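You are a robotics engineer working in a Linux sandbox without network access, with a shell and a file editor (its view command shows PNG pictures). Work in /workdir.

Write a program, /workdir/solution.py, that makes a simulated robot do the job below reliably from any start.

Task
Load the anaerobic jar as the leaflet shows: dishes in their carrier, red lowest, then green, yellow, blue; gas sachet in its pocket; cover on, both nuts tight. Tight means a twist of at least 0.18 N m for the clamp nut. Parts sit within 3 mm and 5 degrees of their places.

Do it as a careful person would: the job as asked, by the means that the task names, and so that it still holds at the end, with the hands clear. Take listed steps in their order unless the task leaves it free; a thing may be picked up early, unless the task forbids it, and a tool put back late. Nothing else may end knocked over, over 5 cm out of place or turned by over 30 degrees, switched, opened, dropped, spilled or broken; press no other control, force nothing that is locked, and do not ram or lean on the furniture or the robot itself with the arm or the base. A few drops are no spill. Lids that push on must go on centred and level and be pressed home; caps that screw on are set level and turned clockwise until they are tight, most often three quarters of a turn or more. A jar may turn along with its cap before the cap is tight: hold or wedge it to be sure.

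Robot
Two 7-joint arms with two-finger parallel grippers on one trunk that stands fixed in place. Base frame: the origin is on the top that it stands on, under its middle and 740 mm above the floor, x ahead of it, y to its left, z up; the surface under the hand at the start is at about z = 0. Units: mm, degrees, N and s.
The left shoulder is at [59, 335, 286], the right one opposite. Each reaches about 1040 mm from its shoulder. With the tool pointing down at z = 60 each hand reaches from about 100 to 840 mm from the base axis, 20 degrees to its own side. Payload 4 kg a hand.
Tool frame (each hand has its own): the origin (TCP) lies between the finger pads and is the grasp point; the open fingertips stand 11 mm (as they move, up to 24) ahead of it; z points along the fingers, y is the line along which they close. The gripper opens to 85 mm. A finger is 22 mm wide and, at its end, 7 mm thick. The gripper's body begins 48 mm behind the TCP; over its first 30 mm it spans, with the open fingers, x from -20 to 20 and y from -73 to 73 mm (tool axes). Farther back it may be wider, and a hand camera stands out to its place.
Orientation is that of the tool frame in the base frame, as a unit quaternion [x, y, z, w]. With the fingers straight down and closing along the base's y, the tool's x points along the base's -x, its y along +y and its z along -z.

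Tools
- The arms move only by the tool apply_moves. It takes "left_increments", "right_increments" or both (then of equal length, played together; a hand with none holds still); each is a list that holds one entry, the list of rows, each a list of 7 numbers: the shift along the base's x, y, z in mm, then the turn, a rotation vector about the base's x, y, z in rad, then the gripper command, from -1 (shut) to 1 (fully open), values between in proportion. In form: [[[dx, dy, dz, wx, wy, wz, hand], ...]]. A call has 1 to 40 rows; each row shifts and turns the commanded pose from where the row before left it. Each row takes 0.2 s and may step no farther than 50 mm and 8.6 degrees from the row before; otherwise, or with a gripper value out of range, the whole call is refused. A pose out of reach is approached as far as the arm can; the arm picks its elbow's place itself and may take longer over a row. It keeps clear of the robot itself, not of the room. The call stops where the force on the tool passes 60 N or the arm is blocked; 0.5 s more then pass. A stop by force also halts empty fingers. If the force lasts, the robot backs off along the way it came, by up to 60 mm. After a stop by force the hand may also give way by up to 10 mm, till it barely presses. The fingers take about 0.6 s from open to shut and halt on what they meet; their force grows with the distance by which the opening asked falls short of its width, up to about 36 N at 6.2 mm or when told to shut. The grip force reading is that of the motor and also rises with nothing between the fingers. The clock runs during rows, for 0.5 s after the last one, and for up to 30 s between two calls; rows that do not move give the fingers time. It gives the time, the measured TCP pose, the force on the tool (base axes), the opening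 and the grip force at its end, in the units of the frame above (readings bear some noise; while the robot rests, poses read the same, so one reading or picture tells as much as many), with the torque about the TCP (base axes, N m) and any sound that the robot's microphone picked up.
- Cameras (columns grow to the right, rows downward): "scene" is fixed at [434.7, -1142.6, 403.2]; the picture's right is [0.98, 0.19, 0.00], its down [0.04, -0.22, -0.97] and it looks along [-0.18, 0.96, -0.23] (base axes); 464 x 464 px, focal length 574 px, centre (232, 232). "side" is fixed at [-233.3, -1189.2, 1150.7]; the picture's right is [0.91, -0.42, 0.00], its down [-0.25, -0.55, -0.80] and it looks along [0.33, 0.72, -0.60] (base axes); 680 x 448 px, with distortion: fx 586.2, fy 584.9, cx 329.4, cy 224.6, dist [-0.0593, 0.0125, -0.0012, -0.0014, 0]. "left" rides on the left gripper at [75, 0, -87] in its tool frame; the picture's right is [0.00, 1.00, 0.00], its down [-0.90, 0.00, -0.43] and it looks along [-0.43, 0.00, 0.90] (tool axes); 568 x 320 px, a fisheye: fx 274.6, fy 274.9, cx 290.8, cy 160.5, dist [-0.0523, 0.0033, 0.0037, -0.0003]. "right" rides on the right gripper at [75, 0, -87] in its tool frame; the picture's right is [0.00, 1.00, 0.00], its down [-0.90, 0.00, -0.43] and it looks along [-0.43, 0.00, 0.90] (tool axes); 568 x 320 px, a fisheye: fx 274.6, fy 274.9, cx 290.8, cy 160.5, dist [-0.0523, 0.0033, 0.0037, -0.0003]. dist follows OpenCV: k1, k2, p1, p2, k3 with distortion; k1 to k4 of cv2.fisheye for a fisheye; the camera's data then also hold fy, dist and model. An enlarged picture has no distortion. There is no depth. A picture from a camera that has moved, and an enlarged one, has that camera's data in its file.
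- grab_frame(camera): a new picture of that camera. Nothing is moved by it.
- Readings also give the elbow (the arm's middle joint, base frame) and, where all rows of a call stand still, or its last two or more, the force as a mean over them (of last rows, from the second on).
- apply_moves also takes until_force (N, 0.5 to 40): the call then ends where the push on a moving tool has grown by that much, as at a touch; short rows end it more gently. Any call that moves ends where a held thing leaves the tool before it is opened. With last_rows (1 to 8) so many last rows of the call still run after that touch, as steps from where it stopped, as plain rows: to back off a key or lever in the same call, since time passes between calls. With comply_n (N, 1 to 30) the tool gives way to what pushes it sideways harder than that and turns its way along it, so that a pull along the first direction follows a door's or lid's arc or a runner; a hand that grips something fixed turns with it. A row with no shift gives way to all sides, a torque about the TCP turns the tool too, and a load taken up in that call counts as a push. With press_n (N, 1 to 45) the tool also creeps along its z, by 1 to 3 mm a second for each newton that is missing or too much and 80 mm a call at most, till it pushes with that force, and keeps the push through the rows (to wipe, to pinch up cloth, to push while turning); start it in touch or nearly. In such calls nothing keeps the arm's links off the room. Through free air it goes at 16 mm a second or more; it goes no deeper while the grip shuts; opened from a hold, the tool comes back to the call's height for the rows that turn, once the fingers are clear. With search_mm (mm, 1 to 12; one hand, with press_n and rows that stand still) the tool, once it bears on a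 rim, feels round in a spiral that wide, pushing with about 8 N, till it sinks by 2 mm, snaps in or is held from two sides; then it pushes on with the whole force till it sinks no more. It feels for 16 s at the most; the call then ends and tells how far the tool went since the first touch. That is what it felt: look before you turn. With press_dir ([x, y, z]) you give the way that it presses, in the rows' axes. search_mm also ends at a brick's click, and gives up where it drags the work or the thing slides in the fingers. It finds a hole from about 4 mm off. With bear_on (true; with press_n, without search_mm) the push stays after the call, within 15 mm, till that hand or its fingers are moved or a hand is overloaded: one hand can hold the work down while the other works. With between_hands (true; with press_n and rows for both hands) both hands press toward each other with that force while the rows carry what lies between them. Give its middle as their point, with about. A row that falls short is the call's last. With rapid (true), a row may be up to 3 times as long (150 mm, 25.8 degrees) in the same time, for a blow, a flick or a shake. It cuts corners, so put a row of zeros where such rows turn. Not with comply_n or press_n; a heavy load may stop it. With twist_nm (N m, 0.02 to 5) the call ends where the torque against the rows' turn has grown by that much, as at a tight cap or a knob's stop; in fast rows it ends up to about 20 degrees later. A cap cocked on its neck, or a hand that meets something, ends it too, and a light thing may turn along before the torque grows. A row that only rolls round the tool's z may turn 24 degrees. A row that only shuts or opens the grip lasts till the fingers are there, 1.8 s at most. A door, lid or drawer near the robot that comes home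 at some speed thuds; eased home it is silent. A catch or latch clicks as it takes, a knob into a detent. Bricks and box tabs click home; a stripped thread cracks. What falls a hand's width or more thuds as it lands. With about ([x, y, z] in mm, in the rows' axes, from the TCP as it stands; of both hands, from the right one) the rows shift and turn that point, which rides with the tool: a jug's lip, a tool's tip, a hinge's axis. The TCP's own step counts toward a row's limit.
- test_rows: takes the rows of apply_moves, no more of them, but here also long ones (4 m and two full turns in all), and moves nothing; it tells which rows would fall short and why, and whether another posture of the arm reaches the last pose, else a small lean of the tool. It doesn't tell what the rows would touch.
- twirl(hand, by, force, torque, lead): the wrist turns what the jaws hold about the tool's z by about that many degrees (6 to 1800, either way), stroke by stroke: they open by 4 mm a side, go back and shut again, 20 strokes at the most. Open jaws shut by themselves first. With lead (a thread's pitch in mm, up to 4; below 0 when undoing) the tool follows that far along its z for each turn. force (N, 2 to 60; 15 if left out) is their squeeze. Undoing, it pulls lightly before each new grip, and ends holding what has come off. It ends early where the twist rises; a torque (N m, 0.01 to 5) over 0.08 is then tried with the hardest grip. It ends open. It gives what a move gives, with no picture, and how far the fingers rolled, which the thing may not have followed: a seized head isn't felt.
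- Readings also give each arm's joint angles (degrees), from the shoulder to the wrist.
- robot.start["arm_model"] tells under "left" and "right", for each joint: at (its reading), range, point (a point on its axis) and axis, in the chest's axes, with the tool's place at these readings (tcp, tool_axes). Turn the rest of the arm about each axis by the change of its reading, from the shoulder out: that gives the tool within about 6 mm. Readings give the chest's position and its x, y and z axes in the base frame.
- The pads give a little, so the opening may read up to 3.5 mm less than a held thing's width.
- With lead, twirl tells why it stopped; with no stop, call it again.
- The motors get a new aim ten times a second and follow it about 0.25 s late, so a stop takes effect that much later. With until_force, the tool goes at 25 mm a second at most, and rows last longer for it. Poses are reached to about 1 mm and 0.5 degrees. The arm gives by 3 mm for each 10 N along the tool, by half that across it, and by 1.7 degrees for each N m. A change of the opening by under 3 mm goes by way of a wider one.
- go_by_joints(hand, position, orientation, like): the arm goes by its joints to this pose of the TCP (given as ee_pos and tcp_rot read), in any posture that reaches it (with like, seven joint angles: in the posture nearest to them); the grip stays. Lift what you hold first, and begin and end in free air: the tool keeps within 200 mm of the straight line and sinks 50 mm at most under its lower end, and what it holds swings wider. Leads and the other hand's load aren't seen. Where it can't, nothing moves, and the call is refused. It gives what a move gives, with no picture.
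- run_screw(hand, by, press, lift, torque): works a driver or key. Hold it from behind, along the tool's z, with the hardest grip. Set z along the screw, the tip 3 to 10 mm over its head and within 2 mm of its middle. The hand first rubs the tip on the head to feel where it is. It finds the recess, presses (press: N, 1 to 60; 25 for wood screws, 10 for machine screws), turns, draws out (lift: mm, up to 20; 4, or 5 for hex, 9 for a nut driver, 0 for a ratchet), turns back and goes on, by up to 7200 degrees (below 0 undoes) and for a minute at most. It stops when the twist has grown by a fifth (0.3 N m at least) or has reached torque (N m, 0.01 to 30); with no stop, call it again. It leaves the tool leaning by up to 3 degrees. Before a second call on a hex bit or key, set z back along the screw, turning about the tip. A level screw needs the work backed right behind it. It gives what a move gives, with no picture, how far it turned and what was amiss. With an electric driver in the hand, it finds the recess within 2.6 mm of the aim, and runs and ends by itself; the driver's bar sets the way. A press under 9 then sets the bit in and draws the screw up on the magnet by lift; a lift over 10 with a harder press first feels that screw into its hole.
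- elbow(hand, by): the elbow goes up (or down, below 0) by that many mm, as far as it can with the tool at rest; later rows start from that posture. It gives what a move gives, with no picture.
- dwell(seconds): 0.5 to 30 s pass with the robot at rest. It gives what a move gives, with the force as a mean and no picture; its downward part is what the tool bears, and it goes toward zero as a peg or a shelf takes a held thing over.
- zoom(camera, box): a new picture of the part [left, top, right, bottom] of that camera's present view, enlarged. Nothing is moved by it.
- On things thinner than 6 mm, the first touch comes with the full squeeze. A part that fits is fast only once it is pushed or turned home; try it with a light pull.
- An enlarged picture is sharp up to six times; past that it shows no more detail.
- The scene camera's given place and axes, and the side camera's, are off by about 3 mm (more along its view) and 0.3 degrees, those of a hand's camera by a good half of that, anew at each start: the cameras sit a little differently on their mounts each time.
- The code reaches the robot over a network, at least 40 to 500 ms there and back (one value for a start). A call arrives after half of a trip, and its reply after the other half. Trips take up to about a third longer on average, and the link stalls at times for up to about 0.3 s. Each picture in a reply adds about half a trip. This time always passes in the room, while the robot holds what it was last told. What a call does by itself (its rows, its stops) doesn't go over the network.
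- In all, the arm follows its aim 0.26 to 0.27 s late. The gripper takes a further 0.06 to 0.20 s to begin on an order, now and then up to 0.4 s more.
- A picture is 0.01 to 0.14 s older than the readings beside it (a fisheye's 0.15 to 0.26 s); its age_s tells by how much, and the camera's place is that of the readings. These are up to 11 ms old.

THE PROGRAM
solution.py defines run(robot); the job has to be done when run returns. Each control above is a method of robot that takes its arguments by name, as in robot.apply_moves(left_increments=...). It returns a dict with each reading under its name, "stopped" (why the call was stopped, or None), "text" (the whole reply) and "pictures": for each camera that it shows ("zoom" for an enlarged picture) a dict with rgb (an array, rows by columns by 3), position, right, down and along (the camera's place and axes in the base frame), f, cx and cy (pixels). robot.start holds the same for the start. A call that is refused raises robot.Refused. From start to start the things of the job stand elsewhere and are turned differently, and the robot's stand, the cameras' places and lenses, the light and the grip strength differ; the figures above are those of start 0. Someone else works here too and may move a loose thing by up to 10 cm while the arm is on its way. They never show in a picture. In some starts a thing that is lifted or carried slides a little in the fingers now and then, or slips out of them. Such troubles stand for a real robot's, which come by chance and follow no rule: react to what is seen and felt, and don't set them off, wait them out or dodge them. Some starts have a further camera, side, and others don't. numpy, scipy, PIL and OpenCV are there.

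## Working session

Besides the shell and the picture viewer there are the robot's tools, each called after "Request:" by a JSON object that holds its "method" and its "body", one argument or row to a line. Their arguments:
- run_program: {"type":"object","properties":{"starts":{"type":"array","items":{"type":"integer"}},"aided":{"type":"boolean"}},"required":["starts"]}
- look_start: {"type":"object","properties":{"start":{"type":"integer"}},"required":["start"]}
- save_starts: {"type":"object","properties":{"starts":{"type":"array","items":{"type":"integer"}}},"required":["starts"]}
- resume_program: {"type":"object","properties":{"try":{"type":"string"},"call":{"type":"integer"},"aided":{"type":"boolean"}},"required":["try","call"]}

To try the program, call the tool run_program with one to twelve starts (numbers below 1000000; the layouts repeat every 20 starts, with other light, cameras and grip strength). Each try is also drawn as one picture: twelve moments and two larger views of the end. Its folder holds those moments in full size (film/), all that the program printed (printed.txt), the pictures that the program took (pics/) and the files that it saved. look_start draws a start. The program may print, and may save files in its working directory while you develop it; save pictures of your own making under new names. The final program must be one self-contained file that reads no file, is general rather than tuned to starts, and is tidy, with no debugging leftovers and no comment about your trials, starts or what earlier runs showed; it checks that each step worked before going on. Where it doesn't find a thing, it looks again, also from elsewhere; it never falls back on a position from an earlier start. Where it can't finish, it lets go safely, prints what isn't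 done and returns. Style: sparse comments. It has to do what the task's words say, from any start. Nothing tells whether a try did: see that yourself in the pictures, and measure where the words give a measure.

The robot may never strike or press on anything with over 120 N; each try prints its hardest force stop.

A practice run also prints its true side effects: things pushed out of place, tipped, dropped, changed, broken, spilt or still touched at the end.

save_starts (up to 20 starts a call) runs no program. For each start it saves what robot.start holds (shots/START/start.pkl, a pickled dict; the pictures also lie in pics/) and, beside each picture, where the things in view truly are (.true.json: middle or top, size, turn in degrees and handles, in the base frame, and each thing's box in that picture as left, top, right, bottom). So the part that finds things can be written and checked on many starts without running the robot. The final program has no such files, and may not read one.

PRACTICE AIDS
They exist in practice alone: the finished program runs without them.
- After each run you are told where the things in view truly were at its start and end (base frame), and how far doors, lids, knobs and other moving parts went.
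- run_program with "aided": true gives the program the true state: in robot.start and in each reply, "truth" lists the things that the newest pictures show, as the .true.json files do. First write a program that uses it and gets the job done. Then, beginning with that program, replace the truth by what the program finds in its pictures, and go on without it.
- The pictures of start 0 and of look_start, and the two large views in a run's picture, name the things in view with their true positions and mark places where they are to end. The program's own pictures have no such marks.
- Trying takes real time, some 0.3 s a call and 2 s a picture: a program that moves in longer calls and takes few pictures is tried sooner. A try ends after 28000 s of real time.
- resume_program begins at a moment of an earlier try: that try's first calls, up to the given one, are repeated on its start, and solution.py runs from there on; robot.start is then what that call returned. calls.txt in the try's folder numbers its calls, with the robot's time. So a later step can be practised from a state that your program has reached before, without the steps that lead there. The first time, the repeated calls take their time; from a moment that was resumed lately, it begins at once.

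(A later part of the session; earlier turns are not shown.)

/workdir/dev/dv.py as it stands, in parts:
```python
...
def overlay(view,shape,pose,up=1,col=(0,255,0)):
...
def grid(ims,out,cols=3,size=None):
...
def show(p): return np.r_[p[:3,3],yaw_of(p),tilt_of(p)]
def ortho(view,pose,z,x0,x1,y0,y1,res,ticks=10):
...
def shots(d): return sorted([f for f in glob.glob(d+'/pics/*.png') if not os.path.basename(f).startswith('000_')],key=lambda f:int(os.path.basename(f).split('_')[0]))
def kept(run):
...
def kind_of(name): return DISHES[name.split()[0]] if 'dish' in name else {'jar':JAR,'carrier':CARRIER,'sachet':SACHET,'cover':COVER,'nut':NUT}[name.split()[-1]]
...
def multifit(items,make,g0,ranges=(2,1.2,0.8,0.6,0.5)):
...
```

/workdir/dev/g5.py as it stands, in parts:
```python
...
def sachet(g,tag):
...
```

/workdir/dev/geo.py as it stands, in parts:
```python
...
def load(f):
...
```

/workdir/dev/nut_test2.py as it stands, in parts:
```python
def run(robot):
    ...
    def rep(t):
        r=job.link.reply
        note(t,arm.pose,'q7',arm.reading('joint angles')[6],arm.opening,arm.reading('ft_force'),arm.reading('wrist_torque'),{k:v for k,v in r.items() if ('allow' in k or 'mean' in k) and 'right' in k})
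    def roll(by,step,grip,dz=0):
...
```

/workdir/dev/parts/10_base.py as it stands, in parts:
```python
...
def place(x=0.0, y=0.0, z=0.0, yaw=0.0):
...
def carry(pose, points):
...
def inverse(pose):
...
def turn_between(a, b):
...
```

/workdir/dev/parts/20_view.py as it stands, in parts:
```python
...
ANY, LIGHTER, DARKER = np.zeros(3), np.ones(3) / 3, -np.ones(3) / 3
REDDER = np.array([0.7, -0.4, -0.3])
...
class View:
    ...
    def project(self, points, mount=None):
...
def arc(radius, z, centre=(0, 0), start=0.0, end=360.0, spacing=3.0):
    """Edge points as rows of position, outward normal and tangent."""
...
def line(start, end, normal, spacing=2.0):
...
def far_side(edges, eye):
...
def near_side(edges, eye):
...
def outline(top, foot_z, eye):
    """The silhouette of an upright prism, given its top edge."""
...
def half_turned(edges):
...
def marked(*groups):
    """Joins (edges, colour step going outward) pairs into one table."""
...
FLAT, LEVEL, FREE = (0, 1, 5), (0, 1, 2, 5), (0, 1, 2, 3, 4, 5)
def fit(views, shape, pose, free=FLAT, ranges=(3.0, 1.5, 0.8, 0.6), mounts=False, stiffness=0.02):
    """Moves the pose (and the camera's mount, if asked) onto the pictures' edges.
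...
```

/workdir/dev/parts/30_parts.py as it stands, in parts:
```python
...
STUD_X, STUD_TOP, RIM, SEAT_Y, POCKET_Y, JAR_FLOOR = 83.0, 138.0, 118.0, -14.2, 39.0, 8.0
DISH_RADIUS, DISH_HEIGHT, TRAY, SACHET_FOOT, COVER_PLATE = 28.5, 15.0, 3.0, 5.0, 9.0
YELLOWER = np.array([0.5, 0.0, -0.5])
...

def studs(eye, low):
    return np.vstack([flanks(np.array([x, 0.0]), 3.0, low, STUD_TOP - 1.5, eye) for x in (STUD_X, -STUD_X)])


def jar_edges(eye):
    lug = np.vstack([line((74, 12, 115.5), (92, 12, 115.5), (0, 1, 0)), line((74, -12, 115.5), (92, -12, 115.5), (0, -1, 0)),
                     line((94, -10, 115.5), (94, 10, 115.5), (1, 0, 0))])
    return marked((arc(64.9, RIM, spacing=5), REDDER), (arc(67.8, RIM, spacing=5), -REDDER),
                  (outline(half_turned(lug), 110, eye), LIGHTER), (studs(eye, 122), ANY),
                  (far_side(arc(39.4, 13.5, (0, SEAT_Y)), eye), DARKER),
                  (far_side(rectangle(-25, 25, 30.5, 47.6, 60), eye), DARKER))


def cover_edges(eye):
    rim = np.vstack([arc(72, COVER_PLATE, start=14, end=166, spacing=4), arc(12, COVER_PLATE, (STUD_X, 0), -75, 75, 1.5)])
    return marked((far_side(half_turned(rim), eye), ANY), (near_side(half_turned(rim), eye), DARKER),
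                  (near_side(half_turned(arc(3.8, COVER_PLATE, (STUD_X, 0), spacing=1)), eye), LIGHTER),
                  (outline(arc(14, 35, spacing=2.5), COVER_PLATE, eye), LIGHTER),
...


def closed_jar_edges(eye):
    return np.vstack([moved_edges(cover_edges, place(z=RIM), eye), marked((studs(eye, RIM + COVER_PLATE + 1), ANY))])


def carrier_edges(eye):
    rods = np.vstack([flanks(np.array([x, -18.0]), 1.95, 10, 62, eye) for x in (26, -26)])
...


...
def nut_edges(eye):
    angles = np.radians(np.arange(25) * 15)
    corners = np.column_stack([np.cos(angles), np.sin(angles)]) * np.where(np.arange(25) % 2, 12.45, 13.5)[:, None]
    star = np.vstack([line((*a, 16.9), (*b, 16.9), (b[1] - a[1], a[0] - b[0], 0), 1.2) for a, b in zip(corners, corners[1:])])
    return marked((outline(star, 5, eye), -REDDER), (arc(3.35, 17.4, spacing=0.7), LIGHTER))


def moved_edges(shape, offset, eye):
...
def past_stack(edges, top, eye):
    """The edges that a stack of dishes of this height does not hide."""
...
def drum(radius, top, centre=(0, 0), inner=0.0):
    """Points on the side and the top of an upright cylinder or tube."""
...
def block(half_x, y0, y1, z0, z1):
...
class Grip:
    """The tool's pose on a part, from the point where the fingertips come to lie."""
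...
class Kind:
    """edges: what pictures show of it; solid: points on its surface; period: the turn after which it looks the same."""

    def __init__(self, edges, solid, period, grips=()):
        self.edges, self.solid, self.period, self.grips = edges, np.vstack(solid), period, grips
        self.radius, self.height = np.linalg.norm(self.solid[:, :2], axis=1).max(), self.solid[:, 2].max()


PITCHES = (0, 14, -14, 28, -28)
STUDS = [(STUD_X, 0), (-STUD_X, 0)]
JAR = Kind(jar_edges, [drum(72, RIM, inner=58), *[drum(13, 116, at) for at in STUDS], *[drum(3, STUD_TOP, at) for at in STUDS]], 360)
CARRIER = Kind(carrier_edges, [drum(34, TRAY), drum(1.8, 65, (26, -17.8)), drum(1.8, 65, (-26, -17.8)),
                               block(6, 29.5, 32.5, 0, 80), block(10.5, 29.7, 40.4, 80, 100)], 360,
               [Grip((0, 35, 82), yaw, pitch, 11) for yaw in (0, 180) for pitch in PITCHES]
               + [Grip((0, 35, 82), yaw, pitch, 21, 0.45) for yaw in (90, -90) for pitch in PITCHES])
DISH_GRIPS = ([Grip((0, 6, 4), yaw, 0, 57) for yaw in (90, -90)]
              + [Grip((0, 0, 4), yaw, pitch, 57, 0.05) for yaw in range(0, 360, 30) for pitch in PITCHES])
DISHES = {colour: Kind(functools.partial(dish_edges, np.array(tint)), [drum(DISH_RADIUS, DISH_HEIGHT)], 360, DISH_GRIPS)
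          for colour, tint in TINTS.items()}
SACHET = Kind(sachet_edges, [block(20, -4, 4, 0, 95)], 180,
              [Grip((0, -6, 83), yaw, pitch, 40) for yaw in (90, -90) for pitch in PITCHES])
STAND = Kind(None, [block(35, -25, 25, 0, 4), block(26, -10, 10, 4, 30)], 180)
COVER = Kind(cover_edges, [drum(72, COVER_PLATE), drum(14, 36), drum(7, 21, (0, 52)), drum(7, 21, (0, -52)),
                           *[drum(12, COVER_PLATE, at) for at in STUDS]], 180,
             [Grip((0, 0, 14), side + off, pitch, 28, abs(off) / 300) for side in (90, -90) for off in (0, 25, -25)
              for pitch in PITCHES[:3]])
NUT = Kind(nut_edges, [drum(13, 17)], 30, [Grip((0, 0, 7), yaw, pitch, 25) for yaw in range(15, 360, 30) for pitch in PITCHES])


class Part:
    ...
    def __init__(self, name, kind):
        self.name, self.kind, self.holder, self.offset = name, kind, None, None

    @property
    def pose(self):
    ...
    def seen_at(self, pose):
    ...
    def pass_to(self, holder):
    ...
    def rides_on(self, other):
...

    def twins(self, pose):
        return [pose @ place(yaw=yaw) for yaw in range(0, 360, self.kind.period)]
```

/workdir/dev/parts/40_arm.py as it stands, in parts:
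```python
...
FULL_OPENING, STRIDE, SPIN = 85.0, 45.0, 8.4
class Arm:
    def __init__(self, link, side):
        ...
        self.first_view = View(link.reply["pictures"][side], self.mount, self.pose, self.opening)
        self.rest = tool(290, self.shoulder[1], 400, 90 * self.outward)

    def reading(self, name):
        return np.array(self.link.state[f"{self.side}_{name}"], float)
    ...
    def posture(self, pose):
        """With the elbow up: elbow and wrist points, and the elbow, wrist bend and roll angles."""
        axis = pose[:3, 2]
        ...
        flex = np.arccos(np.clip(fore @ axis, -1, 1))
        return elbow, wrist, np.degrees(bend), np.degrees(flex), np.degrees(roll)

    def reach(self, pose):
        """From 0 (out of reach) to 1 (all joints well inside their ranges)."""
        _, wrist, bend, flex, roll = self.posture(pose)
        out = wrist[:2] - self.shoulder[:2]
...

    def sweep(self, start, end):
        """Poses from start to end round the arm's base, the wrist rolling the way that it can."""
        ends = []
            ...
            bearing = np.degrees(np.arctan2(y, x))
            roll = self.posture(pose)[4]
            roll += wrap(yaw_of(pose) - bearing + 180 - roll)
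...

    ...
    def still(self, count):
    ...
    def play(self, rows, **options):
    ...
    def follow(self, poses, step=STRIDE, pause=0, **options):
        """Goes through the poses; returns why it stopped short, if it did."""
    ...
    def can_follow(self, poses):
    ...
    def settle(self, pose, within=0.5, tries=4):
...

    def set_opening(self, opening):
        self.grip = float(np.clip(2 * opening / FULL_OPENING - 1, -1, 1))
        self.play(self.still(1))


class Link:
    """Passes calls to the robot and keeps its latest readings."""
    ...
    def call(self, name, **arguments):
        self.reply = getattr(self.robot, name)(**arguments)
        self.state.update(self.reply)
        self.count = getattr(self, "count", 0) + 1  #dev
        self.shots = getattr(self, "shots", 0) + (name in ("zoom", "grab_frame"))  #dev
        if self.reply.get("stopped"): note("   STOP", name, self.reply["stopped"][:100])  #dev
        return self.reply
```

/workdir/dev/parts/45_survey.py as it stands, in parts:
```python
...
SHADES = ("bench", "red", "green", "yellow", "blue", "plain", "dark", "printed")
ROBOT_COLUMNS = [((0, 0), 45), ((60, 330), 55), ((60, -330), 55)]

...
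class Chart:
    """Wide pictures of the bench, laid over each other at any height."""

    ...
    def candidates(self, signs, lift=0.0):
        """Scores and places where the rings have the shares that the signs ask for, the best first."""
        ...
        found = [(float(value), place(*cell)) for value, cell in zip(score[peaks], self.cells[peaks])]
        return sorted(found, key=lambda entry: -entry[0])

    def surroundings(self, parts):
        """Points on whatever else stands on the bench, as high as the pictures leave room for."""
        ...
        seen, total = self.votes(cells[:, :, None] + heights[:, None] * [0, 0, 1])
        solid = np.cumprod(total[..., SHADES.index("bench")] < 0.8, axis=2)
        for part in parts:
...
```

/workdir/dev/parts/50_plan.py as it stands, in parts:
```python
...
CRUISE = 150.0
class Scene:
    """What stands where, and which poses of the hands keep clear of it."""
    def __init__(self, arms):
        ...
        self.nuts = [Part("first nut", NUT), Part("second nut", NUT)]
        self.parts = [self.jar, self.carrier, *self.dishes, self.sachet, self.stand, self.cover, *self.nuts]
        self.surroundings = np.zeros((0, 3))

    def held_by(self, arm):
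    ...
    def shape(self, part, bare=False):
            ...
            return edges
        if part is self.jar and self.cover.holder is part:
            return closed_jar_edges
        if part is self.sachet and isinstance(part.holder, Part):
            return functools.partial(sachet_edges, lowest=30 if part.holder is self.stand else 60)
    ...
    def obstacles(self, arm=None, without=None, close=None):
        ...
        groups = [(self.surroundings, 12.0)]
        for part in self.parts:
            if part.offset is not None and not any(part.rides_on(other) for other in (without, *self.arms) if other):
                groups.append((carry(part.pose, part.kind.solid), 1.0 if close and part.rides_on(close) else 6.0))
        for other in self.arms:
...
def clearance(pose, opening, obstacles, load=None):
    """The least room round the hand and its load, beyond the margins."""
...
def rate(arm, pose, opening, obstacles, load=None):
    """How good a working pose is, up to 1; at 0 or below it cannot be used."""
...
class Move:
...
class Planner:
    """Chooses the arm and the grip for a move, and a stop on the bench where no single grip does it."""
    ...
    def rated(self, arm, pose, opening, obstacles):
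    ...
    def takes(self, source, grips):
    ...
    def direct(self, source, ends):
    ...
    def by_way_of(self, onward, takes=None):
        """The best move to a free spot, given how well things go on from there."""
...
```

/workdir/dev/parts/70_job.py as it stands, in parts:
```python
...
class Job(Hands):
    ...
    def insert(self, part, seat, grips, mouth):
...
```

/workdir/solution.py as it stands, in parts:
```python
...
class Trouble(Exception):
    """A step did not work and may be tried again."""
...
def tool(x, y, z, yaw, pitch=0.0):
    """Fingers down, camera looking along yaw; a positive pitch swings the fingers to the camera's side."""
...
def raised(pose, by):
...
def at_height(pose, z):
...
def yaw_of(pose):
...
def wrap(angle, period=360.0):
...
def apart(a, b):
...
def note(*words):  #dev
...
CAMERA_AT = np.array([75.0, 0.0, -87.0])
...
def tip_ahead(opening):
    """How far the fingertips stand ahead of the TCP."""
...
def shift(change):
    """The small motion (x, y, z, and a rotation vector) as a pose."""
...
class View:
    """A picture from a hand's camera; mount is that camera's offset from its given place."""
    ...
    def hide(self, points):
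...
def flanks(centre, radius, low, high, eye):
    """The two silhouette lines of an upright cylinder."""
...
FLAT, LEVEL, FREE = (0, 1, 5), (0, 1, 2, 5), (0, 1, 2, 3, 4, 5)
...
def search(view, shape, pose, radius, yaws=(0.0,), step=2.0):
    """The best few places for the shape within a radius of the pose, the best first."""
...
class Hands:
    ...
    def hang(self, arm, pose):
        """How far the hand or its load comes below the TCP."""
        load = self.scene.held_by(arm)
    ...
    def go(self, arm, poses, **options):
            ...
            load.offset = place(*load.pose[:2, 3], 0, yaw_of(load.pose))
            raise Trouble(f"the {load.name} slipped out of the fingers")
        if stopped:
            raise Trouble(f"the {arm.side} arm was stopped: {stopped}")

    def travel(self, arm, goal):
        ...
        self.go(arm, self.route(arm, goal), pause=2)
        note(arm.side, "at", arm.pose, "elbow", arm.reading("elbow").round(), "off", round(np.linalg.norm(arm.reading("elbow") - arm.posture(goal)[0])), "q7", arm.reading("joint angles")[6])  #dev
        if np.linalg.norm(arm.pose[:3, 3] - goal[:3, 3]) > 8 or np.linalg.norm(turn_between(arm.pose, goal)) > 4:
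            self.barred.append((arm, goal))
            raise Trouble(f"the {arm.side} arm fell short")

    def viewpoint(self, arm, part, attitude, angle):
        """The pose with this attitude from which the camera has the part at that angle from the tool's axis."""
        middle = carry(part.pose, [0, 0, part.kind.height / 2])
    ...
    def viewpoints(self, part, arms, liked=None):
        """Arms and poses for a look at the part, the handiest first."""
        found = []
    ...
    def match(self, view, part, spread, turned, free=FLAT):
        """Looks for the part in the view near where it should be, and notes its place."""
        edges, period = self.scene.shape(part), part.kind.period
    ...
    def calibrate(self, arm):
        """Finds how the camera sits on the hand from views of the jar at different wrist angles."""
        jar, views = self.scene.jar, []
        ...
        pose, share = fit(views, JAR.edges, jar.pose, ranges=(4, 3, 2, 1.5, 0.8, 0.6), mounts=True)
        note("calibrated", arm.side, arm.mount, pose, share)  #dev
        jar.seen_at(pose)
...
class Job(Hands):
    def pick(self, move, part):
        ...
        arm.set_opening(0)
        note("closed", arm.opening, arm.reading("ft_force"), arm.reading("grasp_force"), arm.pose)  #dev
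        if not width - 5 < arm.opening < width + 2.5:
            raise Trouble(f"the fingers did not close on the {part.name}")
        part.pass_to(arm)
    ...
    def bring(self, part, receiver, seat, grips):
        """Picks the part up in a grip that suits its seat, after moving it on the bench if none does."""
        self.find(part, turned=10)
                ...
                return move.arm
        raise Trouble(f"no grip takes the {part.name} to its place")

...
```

```bash
cd /workdir/dev; python3 - <<'E'
import json,glob
f=glob.glob('../shots/3/pics/*scene*.true.json')[0]
d=json.load(open(f))
for t in (d if isinstance(d,list) else d.get('things',d))[:14]: print(str(t)[:260])
E
cat > /tmp/a.py <<'E'
import sys; sys.path.insert(0,'/workdir/dev')
from dv import *
ks=kept(11); print([(k['index'],k['name'],k['held']) for k in ks])
ims=[]
for k in ks:
    sh=closed_jar_edges if k['name']=='jar' else nut_edges
    im=overlay(k['view'],sh,k['pose']); im.thumbnail((400,400)); ims.append(im)
for f in shots('../runs/011_start3')[4:8:3]:
    im=Image.open(f); im.thumbnail((400,400)); ims.append(im)
grid(ims,'../pics/m.png',4)
E
python3 /tmp/a.py
```

```text
{'name': 'anaerobic jar', 'centre': [348.0, -30.0, 69.0], 'size': [188.0, 144.0, 138.0], 'yaw': -172.0, 'tilt': 0, 'foot_top_z': [0.0, 138.0], 'box': [259, 238, 306, 283]}
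{'name': 'dish carrier', 'centre': [135.0, -27.0, 50.0], 'size': [68.0, 75.0, 100.0], 'yaw': 130.0, 'tilt': 0, 'foot_top_z': [0.0, 100.0], 'box': [214, 266, 239, 301]}
{'name': 'culture dish', 'centre': [374.0, 326.0, 8.0], 'size': [57.0, 57.0, 15.0], 'yaw': -109.0, 'tilt': 0, 'foot_top_z': [0.0, 15.0], 'box': [207, 241, 224, 250]}
{'name': 'culture dish', 'centre': [264.0, 164.0, 8.0], 'size': [57.0, 57.0, 15.0], 'yaw': -3.0, 'tilt': 0, 'foot_top_z': [0.0, 15.0], 'box': [211, 260, 229, 270]}
{'name': 'culture dish', 'centre': [25.0, 175.0, 8.0], 'size': [57.0, 57.0, 15.0], 'yaw': 38.0, 'tilt': 0, 'foot_top_z': [0.0, 15.0], 'box': [142, 283, 161, 288]}
{'name': 'culture dish', 'centre': [211.0, -234.0, 8.0], 'size': [57.0, 57.0, 15.0], 'yaw': -66.0, 'tilt': 0, 'foot_top_z': [0.0, 15.0], 'box': [304, 305, 310, 317]}
{'name': 'gas sachet', 'centre': [167.0, -338.0, 53.0], 'size': [40.0, 8.0, 95.0], 'yaw': -95.0, 'tilt': 0, 'foot_top_z': [5.0, 100.0], 'box': [311, 292, 325, 325]}
{'name': 'jar cover', 'centre': [378.0, -325.0, 18.0], 'size': [190.0, 144.0, 36.0], 'yaw': -56.0, 'tilt': 0, 'foot_top_z': [0.0, 36.0], 'box': [333, 292, 406, 320]}
{'name': 'clamp nut', 'centre': [307.0, 102.0, 9.0], 'size': [26.0, 26.0, 17.0], 'yaw': -165.0, 'tilt': 0, 'foot_top_z': [0.0, 17.0], 'box': [239, 263, 248, 271]}
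{'name': 'clamp nut', 'centre': [154.0, 71.0, 9.0], 'size': [26.0, 26.0, 17.0], 'yaw': 120.0, 'tilt': 0, 'foot_top_z': [0.0, 17.0], 'box': [205, 278, 214, 286]}
{'name': 'jar leaflet', 'centre': [648.0, -134.0, 133.0], 'size': [420.0, 193.0, 265.0], 'yaw': -91.0, 'tilt': 0, 'foot_top_z': [0.0, 265.0], 'box': [306, 170, 453, 294]}
[(1, 'first nut', False), (2, 'first nut', False), (3, 'jar', False), (4, 'first nut', True), (9, 'jar', False), (10, 'second nut', False), (11, 'second nut', False), (12, 'jar', False), (13, 'jar', False), (14, 'jar', False), (15, 'second nut', True), (20, 'jar', False), (21, 'jar', False)]
```

View /workdir/pics/m.png

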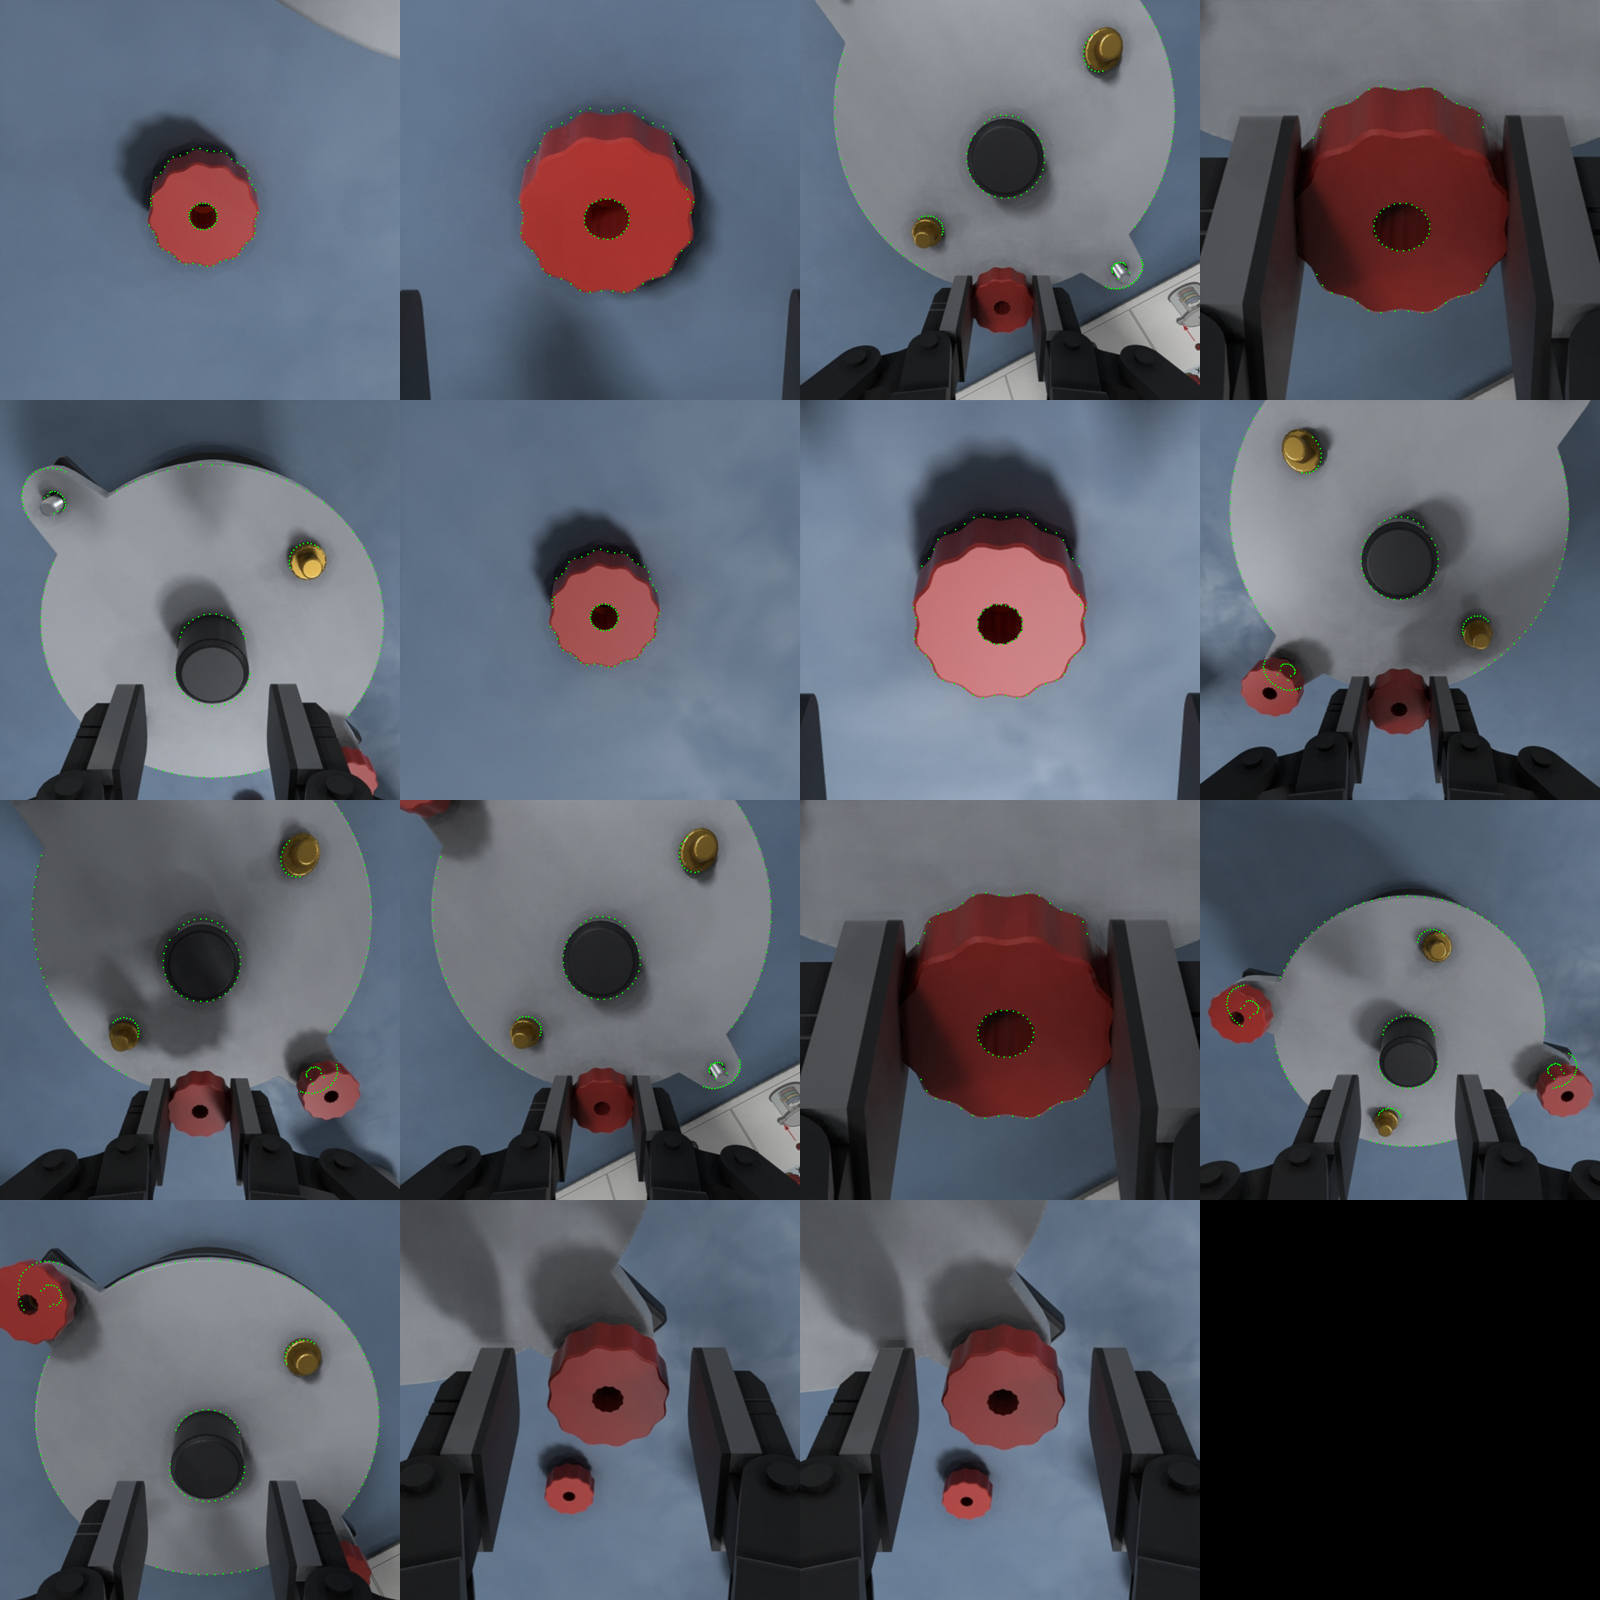

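```bash
cd /workdir/dev; cat > /tmp/a.py <<'E'
import sys; sys.path.insert(0,'/workdir/dev')
from dv import *
ks=kept(11)
def mk(g,tag):
    def edges(eye):
        angles = np.radians(np.arange(25) * 15)
        corners = np.column_stack([np.cos(angles), np.sin(angles)]) * np.where(np.arange(25) % 2, g['r2'], g['r1'])[:, None]
        star = np.vstack([line((*a, g['top']), (*b, g['top']), (b[1] - a[1], a[0] - b[0], 0), 1.2) for a, b in zip(corners, corners[1:])])
        return marked((outline(star, g['low'], eye), -REDDER), (arc(g['hr'], g['hz'], spacing=0.7), LIGHTER))
    return edges
items=[]
for k in ks:
    if 'nut' in k['name']:
        p=k['pose'] if not k['held'] else k['prior']
        items.append(dict(views=[k['view']],pose=p,free=FLAT,k=k))
g=multifit(items,mk,dict(r1=13.,r2=12.,top=16.7,low=5.5,hr=3.25,hz=17.))
for it in items: print(it['k']['index'],show(it['pose']),show(it['k']['prior']), fit(it['views'],mk(g,0),it['pose'],FREE,stiffness=0.3)[0][:3,3]-it['pose'][:3,3])
def mc(g,tag):
    def edges(eye):
        rim=arc(g['R'], g['z'], start=14, end=166, spacing=4)
        e=marked((half_turned(rim), ANY),
                  (far_side(arc(g['kr'], g['kz'], spacing=2.5), eye), LIGHTER),(near_side(arc(g['br'], g['bz'], spacing=2.5), eye), LIGHTER),
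                  (near_side(half_turned(arc(g['vr'], g['vz'], (0, g['vy']), spacing=1.5)), eye), -YELLOWER),
                  (half_turned(arc(g['er'], g['z'], (STUD_X, 0), -75, 75, 1.5)),ANY))
        return e
    return edges
items=[dict(views=[k['view']],pose=k['pose']@place(z=RIM),free=FLAT,k=k) for k in ks if k['name']=='jar']
items+=[dict(views=[k['view']],pose=k['pose'],free=FLAT,k=k) for k in kept(10) if k['name']=='cover' and not k['held']]
g=multifit(items,mc,dict(R=72.,z=9.,kr=14.,kz=34.,br=12.5,bz=9.,vr=6.3,vz=9.,vy=52.,er=12.))
for it in items: print(it['k']['index'],show(it['pose']),fit(it['views'],mc(g,0),it['pose'])[1])
ims=[]
for it in items[1::2]+items[-1:]:
    v=it['views'][0]; ims.append(ortho(v,it['pose'],9,-30,30,-30,70,0.25))
    im=overlay(v,mc(g,0),it['pose'],2); c=v.project(carry(it['pose'],[0,0,20]))*2; ims[-1]=im.crop((c[0]-200,c[1]-200,c[0]+200,c[1]+200))
grid(ims[:4],'../pics/m.png',4)
E
python3 /tmp/a.py
```

```text
mad 0.032 share 0.98 {'r1': 13.65, 'r2': 12.55, 'top': 16.32, 'low': 6.13, 'hr': 3.37, 'hz': 16.82}
1 [ 307.37  101.22    0.   -164.85    0.  ] [ 307.  102.    0. -165.    0.] [ 0.    0.02 -0.14]
2 [ 307.67  101.81    0.   -164.84    0.  ] [ 307.44  101.12    0.   -164.72    0.  ] [ 0.08 -0.09 -0.34]
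4 [ 393.99  -64.85  147.5  -172.14    0.25] [ 393.33  -64.67  147.5  -171.61    0.25] [ 0.16 -0.07 -0.2 ]
10 [153.94  70.73   0.   120.74   0.  ] [154.  71.   0. 120.   0.] [ 0.13 -0.03  0.21]
11 [153.69  70.9    0.   120.54   0.  ] [154.02  70.66   0.   120.79   0.  ] [ 0.01 -0.01  0.03]
15 [393.51 -64.56 147.9  -82.32   0.21] [391.97 -63.73 147.9  -82.03   0.21] [-0.08  0.08  0.22]
mad 0.066 share 0.9 {'R': 71.51, 'z': 10.54, 'kr': 13.84, 'kz': 34.72, 'br': 13.99, 'bz': 11.69, 'vr': 6.66, 'vz': 13.12, 'vy': 51.75, 'er': 11.37}
3 [ 349.48  -30.07  118.   -171.71    0.  ] 0.984375
9 [ 348.6   -31.19  118.   -171.64    0.  ] 0.9047992576050076
12 [ 348.14  -30.86  118.   -171.6     0.  ] 0.8024584141678482
13 [ 348.19  -30.97  118.   -171.56    0.  ] 0.8173191190686655
14 [ 348.24  -31.05  118.   -171.58    0.  ] 0.9767441860465116
20 [ 349.37  -31.71  118.   -170.41    0.  ] 0.7604105408731942
21 [ 348.64  -30.76  118.   -171.85    0.  ] 0.885624443729486
39 [ 379.29 -326.54    0.    -56.06    0.  ] 0.9844559585492227
40 [ 379.19 -325.31    0.    -56.07    0.  ] 0.9939024390243902
```

View /workdir/pics/m.png

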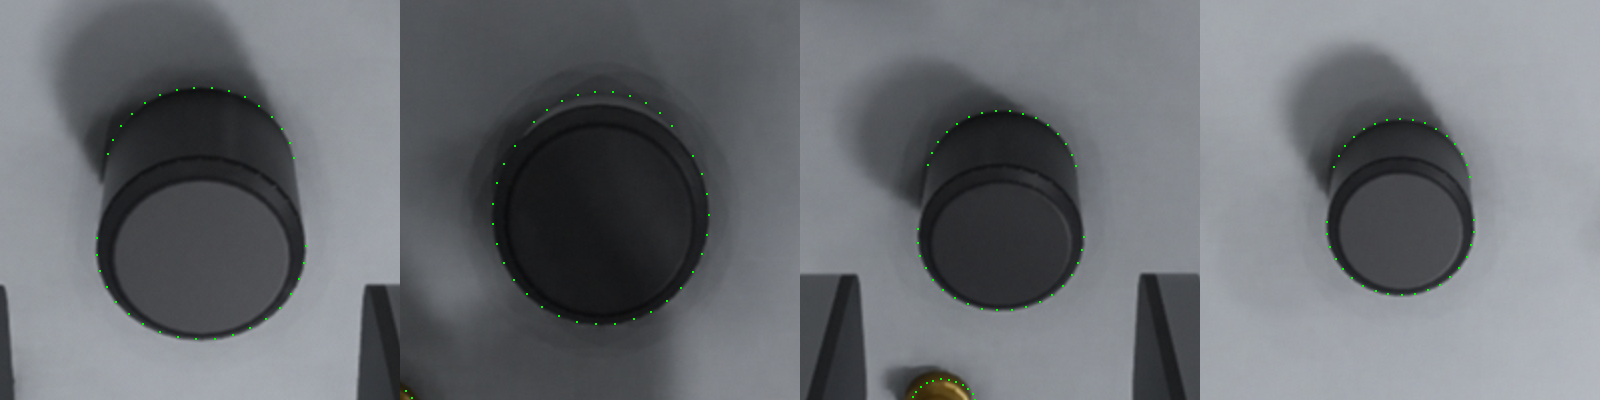

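```bash
cd /workdir/dev; python3 - <<'E'
import re
s=open('parts/30_parts.py').read()
a=s.index('def cover_edges'); b=s.index('def carrier_edges')
s=s[:a]+'''def cover_edges(eye, ears=(STUD_X, -STUD_X)):
    groups = [(half_turned(arc(72, COVER_PLATE, start=16, end=164, spacing=4)), ANY),
              (far_side(arc(13.9, 34, spacing=2.5), eye), LIGHTER),
              (near_side(half_turned(arc(6.7, 11.5, (0, 52), spacing=1.5)), eye), -YELLOWER)]
    for x in ears:
        heading = 0 if x > 0 else 180
        groups += [(arc(11.8, COVER_PLATE, (x, 0), heading - 75, heading + 75, 1.5), ANY),
                   (near_side(arc(3.8, COVER_PLATE, (x, 0), spacing=1), eye), LIGHTER)]
    return marked(*groups)


'''+s[b:]
s=s.replace('np.where(np.arange(25) % 2, 12.45, 13.5)','np.where(np.arange(25) % 2, 12.55, 13.65)').replace('line((*a, 16.9), (*b, 16.9),','line((*a, 16.3), (*b, 16.3),').replace('(outline(star, 5, eye), -REDDER), (arc(3.35, 17.4, spacing=0.7), LIGHTER)','(outline(star, 6.1, eye), -REDDER), (arc(3.37, 16.8, spacing=0.7), LIGHTER)')
open('parts/30_parts.py','w').write(s)
E
cat > /tmp/a.py <<'E'
import sys; sys.path.insert(0,'/workdir/dev')
from dv import *
ims=[]
for k in kept(10)+kept(11):
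    if not k['held']: continue
    sh=kind_of(k['name']).edges
    if k['name']=='carrier':
        sh=lambda eye: np.vstack([past_stack(carrier_edges(eye),60,eye),moved_edges(DISHES['blue'].edges,place(z=48),eye)])
    off=inverse(k['tool'])@k['prior']; v=k['view']
    shape=functools.partial(moved_edges,sh,off)
    for st in (0.3,np.array([.2,.2,.2,5,1,.5])):
        p,s=fit([v],shape,k['tool'],FREE,stiffness=st); c=inverse(k['tool'])@p
        print(k['name'].ljust(12),c[:3,3],turn_between(np.eye(4),c),round(s,2),end='  |  ')
    print()
    im=overlay(v,shape,p); im.thumbnail((380,380)); ims.append(im)
grid(ims[:8],'../pics/m.png',4)
E
python3 /tmp/a.py
```

```text
red dish     [ 0.13 -0.25 -0.11] [0.23 0.08 0.09] 1.0  |  red dish     [ 0.13 -0.35 -0.12] [ 0.01  0.1  -0.09] 1.0  |  
green dish   [-0.87 -0.01 -0.43] [0.82 0.07 0.82] 0.84  |  green dish   [-0.87 -0.31 -0.45] [0.02 0.12 0.22] 0.85  |  
yellow dish  [-1.3   0.44  0.06] [-0.04 -0.1  -0.17] 1.0  |  yellow dish  [-1.3   0.45  0.06] [-0.   -0.09 -0.16] 1.0  |  
blue dish    [-1.43 -0.1  -0.21] [-0.15  0.15  1.39] 0.85  |  blue dish    [-1.43 -0.05 -0.19] [-0.01  0.11  1.48] 0.85  |  
carrier      [-0.87 -0.23 -0.05] [0.18 0.04 1.19] 0.91  |  carrier      [-0.82 -0.34 -0.19] [0.02 0.11 1.06] 0.9  |  
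sachet       [0.91 0.29 0.01] [-0.07 -1.83  0.01] 1.0  |  sachet       [-0.73  0.02  1.58] [-0.02 -1.    0.11] 0.99  |  
cover        [-0.01  0.01 -1.17] [ 0.03  0.11 -0.13] 0.9  |  cover        [-0.04  0.01 -1.17] [ 0.05  0.17 -0.12] 0.89  |  
first nut    [-0.73  0.16  0.21] [-0.26 -0.18  0.35] 0.99  |  first nut    [-0.76  0.25  0.19] [-0.   -0.09  0.33] 0.99  |  
second nut   [-1.55  0.21 -0.2 ] [-0.14 -0.17  0.07] 0.99  |  second nut   [-1.56  0.25 -0.22] [-0.   -0.09  0.08] 0.99  |  
```

View /workdir/pics/m.png

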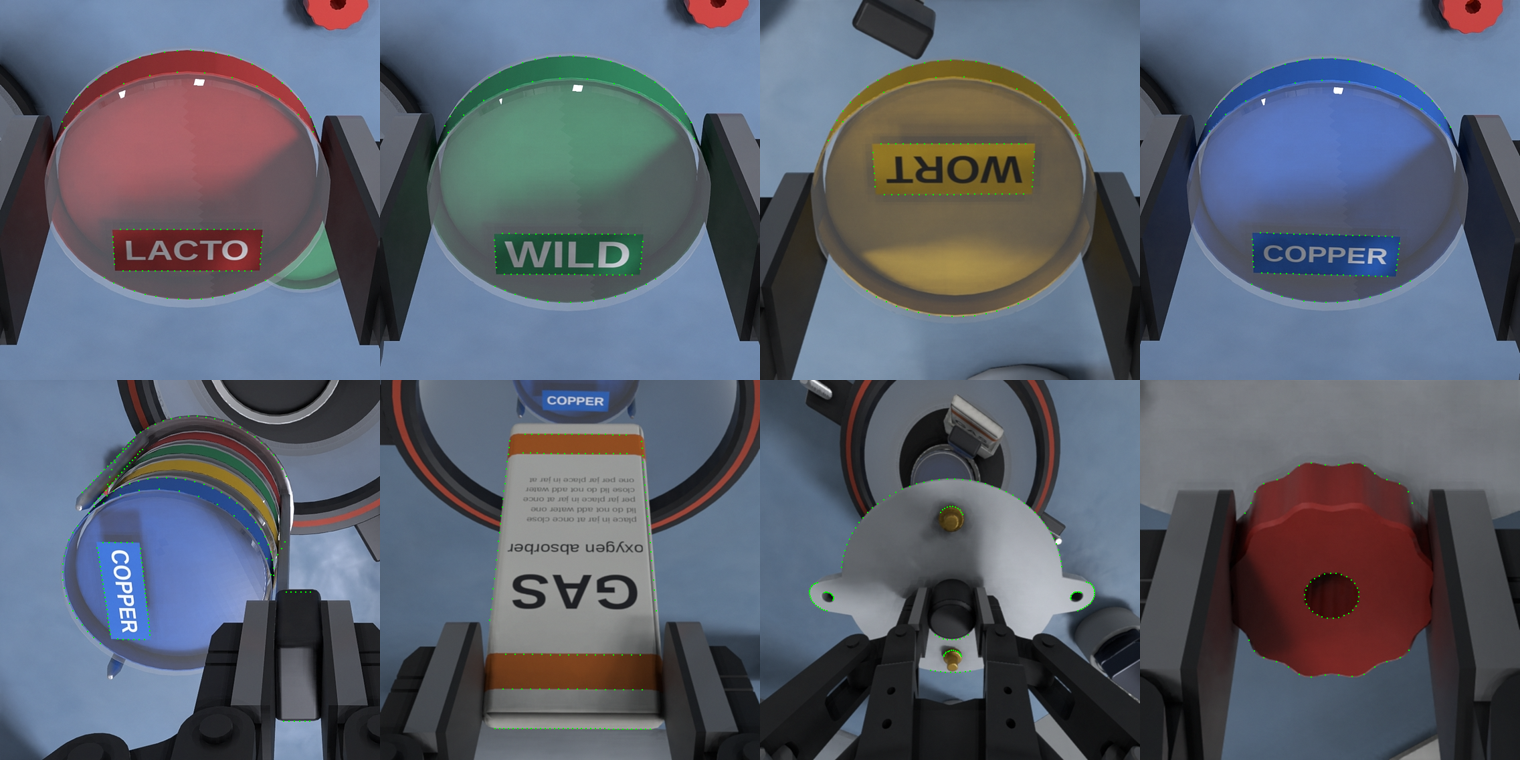

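```bash
cd /workdir/dev; cp -r parts /tmp/parts_old; python3 - <<'E'
def sub(f,*pairs):
    s=open(f).read()
    for a,b in pairs:
        assert s.count(a)==1,(f,a,s.count(a)); s=s.replace(a,b)
    open(f,'w').write(s)
sub('parts/30_parts.py',
('''def closed_jar_edges(eye):
    return np.vstack([moved_edges(cover_edges, place(z=RIM), eye), marked((studs(eye, RIM + COVER_PLATE + 1), ANY))])


''',''),
('''def studs(eye, low):
    return np.vstack([flanks(np.array([x, 0.0]), 3.0, low, STUD_TOP - 1.5, eye) for x in (STUD_X, -STUD_X)])


def jar_edges(eye):
''','''def jar_edges(eye):
    studs = np.vstack([flanks(np.array([x, 0.0]), 3.0, 122, STUD_TOP - 1.5, eye) for x in (STUD_X, -STUD_X)])
'''),
('(studs(eye, 122), ANY)','(studs, ANY)'),
('''    """edges: what pictures show of it; solid: points on its surface; period: the turn after which it looks the same."""

    def __init__(self, edges, solid, period, grips=()):
        self.edges, self.solid, self.period, self.grips = edges, np.vstack(solid), period, grips
''','''    """A sort of part.

    edges: what close pictures show of it; solid: points on its surface; period: the turn after which it
    looks the same; signs: rings (shade, z, inner and outer radius, bad and good share) that wide pictures show.
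    """

    def __init__(self, edges, solid, period, signs=(), grips=()):
        self.edges, self.solid, self.period, self.signs, self.grips = edges, np.vstack(solid), period, signs, grips
'''),
('''JAR = Kind(jar_edges, [drum(72, RIM, inner=58), *[drum(13, 116, at) for at in STUDS], *[drum(3, STUD_TOP, at) for at in STUDS]], 360)
''','''JAR = Kind(jar_edges, [drum(72, RIM, inner=58), *[drum(13, 116, at) for at in STUDS],
                       *[drum(3, STUD_TOP, at) for at in STUDS]], 360,
           [("red", RIM, 64, 69, 0.05, 0.5), ("red", RIM, 50, 58, 0.25, 0), ("plain", JAR_FLOOR, 0, 55, 0, 0.5)])
'''),
('''block(10.5, 29.7, 40.4, 80, 100)], 360,
''','''block(10.5, 29.7, 40.4, 80, 100)], 360,
               [("plain", TRAY, 0, 32, 0.3, 1), ("dark", TRAY, 0, 30, 0.9, 0.2), ("bench", 0, 39, 47, 0.2, 0.9),
                ("dark", 92, 29, 41, -0.02, 0.06)],
'''),
('''[drum(DISH_RADIUS, DISH_HEIGHT)], 360, DISH_GRIPS)
''','''[drum(DISH_RADIUS, DISH_HEIGHT)], 360,
                       [(colour, 13, 0, 27, 0.03, 0.9), ("bench", 13, 36, 44, 0.1, 0.9)], DISH_GRIPS)
'''),
('''[block(20, -4, 4, 0, 95)], 180,
''','''[block(20, -4, 4, 0, 95)], 180,
              [("dark", 4, 0, 28, 0.1, 0.7), ("bench", 0, 48, 58, 0.2, 0.9), ("bench", 70, 0, 6, 0.7, 0.1)],
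'''),
('''for at in STUDS]], 180,
''','''for at in STUDS]], 180,
             [("plain", COVER_PLATE, 20, 68, 0.4, 1), ("dark", 30, 0, 12, 0, 0.7), ("bench", COVER_PLATE, 80, 90, 0, 0.9)],
'''),
('''NUT = Kind(nut_edges, [drum(13, 17)], 30, [Grip((0, 0, 7), yaw, pitch, 25) for yaw in range(15, 360, 30) for pitch in PITCHES])
''','''NUT = Kind(nut_edges, [drum(13, 17)], 30, [("red", 15, 0, 12, 0.1, 0.9), ("bench", 15, 19, 28, 0.1, 0.8)],
           [Grip((0, 0, 7), yaw, pitch, 25) for yaw in range(15, 360, 30) for pitch in PITCHES])
'''),
('''        self.name, self.kind, self.holder, self.offset = name, kind, None, None
''','''        self.name, self.kind, self.holder, self.offset = name, kind, None, None
        self.grip, self.lost, self.seated, self.failures = None, True, False, 0
'''),
('''    def twins(self, pose):''','''    def root(self):
        return self.holder.root() if isinstance(self.holder, Part) else self

    def twins(self, pose):'''),
)
sub('parts/45_survey.py',
('''        return sorted(found, key=lambda entry: -entry[0])
''','''        found = [entry for entry in found if all(apart(entry[1], place(*at)) > radius + 12 for at, radius in ROBOT_COLUMNS)]
        return sorted(found, key=lambda entry: -entry[0])
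'''),
('''total[..., SHADES.index("bench")] < 0.8, axis=2)''','''total[..., SHADES.index("bench")] < np.maximum(0.8, 0.3 * seen[..., 0]), axis=2)'''),
('((0, 0), 45), ((60, 330), 55), ((60, -330), 55)','((0, 0), 45), ((60, 332), 55), ((60, -332), 55)'),
)
sub('parts/40_arm.py',
('''        return elbow, wrist, np.degrees(bend), np.degrees(flex), np.degrees(roll)
''','''        return elbow, wrist, *np.degrees([lean, bend, flex, roll])

    def roll(self, pose):
        return self.posture(pose)[-1]
'''),
('''elbow and wrist points, and the elbow, wrist bend and roll angles."""''','''the elbow and wrist points; the angles of shoulder, elbow, wrist and roll."""'''),
('_, wrist, bend, flex, roll = self.posture(pose)','_, wrist, _, bend, flex, roll = self.posture(pose)'),
('roll = self.posture(pose)[4]','roll = self.roll(pose)'),
('''        self.rest = tool(290, self.shoulder[1], 400, 90 * self.outward)
''','''        self.rest = tool(290, self.shoulder[1], 400, 90 * self.outward)
        self.calibrated = False
'''),
('''    def set_opening(self, opening):
        self.grip = float(np.clip(2 * opening / FULL_OPENING - 1, -1, 1))
        self.play(self.still(1))
''','''    def ask_opening(self, opening):
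        self.grip = float(np.clip(2 * opening / FULL_OPENING - 1, -1, 1))

    def set_opening(self, opening):
        self.ask_opening(opening)
        self.play(self.still(1))

    def spin(self, by, step, sink=0.0, **options):
        """Rolls the upright tool clockwise by so many degrees; returns why it stopped short, if it did."""
        count = max(1, int(np.ceil(abs(by) / step)))
        return self.play([[0.0, 0.0, -sink / count, 0.0, 0.0, -float(np.radians(by)) / count, self.grip]] * count, **options)

    def unwind(self):
        """Goes to the rest pose by the joints, into the posture with the elbow up."""
        _, _, lean, bend, flex, roll = self.posture(self.rest)
        self.link.call("go_by_joints", hand=self.side, position=self.rest[:3, 3].tolist(),
                       orientation=Rotation.from_matrix(self.rest[:3, :3]).as_quat().tolist(),
                       like=[0.0, float(lean), 0.0, float(bend), 0.0, float(flex), float(-self.outward * roll)])
'''),
('''        self.reply = getattr(self.robot, name)(**arguments)
''','''        try:
            self.reply = getattr(self.robot, name)(**arguments)
        except self.robot.Refused as refusal:
            raise Trouble(f"{name} was refused: {refusal}") from None
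'''),
('''        if self.reply.get("stopped"): note("   STOP", name, self.reply["stopped"][:100])  #dev
''','''        if self.reply.get("stopped"): note("   STOP", name, self.reply["stopped"][:110])  #dev
        for k in self.reply:  #dev
            if "sound" in k or "heard" in k: note("   SOUND", k, self.reply[k])  #dev
'''),
)
sub('parts/50_plan.py',
('''        self.parts = [self.jar, self.carrier, *self.dishes, self.sachet, self.stand, self.cover, *self.nuts]
        self.surroundings = np.zeros((0, 3))
''','''        self.parts = [self.jar, self.cover, *self.dishes, *self.nuts, self.carrier, self.stand, self.sachet]
        self.sachet.holder, self.sachet.offset, self.sachet.lost = self.stand, place(z=SACHET_FOOT), False
        self.surroundings = np.zeros((0, 3))

    def riders(self, part):
        return [other for other in self.parts if other.holder is part]

    def placed(self):
        """The parts that stand somewhere known and are in no hand."""
        return [part for part in self.parts if part.root().holder is None and part.root().offset is not None]

    def note_place(self, part, pose):
        if part.holder is self.stand:
            self.stand.offset = place(*pose[:2, 3], 0, yaw_of(pose))
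        part.seen_at(pose)

    def signs(self, part):
        """How the part looks from afar with what lies on it, and how far that is raised."""
        if part is self.stand:
            return SACHET.signs[:3 if self.riders(part) else 2], 0.0
        tops = [other for other in self.riders(part) if other is self.cover or other in self.dishes]
        return (tops[-1].kind.signs, tops[-1].offset[2, 3]) if tops else (part.kind.signs, 0.0)
'''),
('''        if part is self.jar and self.cover.holder is part:
            return closed_jar_edges
''','''        if part is self.jar and self.cover.holder is part and self.cover.seated:
            nuts = [nut for nut in self.nuts if nut.holder is part]
            ears = [x for x, _ in STUDS if all(nut.offset[0, 3] * x < 0 for nut in nuts)]

            def edges(eye):
                cover = moved_edges(functools.partial(cover_edges, ears=ears), place(z=RIM), eye)
                return np.vstack([cover, *[moved_edges(nut_edges, nut.offset, eye)[::3] for nut in nuts]])
            return edges
'''),
('''        for part in self.parts:
            if part.offset is not None and not any(part.rides_on(other) for other in (without, *self.arms) if other):
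''','''        for part in self.placed():
            if not (without and part.rides_on(without)):
'''),
)
E
cat > parts/60_hands.py <<'E'
# ---------------------------------------------------------------- moving and looking

class Hands:
    """Takes the arms about the bench and finds the parts with their cameras."""

    def __init__(self, robot):
        self.link = Link(robot)
        self.arms = [Arm(self.link, side) for side in ("left", "right")]
        self.scene = Scene(self.arms)
        self.barred = []
        self.surveys = 0

    def hang(self, arm, pose):
        """How far the hand or its load comes below the TCP."""
        load = self.scene.held_by(arm)
        points = [[0, 0, tip_ahead(0)], *(carry(load.offset, load.kind.solid) if load else [])]
        return -np.min(np.array(points) @ pose[2, :3])

    def above(self, arm, pose, level=CRUISE):
        return at_height(pose, max(pose[2, 3], level + self.hang(arm, pose)))

    def route(self, arm, goal):
        obstacles, load = self.scene.obstacles(), self.scene.held_by(arm)
        hub = tool(370, 220 * arm.outward, 0, 180)
        cruise = max([CRUISE, *(part.pose[2, 3] + part.kind.height + 12 for part in self.scene.placed())])
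        for level, stops in itertools.product(cruise + np.array([0, 70, 140]), ([], [hub])):
            marks = [self.above(arm, pose, level) for pose in (arm.pose, *stops, goal)]
            way = [pose for start, end in zip(marks, marks[1:]) for pose in arm.sweep(start, end)]
            room = [clearance(pose, arm.opening, obstacles, load) for pose in way]
            if min(room) > min(0, room[0] - 1, room[-1] - 1) and arm.can_follow([*way, goal]):
                return [*way, goal]
        self.barred.append((arm, goal))
        raise Trouble(f"the {arm.side} hand has no way there")

    def check_load(self, arm):
        load = self.scene.held_by(arm)
        if load and arm.opening < load.grip.width - 6:
            load.pass_to(None)
            load.offset, load.lost = place(*load.pose[:2, 3], 0, yaw_of(load.pose)), True
            raise Trouble(f"the {load.name} slipped out of the fingers")

    def go(self, arm, poses, **options):
        stopped = arm.follow(poses, **options)
        self.check_load(arm)
        if stopped:
            raise Trouble(f"the {arm.side} arm was stopped: {stopped}")

    def rest(self, arm):
        if np.linalg.norm(arm.pose[:3, 3] - arm.rest[:3, 3]) > 20:
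            self.go(arm, self.route(arm, arm.rest))

    def travel(self, arm, goal):
        for other in self.arms:
            if other is not arm:
                self.rest(other)
        self.go(arm, self.route(arm, goal), pause=2)
        note(arm.side, "at", arm.pose, "elbow off", round(np.linalg.norm(arm.reading("elbow") - arm.posture(goal)[0])), "q7", arm.reading("joint angles")[6])  #dev
        if np.linalg.norm(arm.pose[:3, 3] - goal[:3, 3]) > 8 or np.linalg.norm(turn_between(arm.pose, goal)) > 4:
            self.barred.append((arm, goal))
            raise Trouble(f"the {arm.side} arm fell short")
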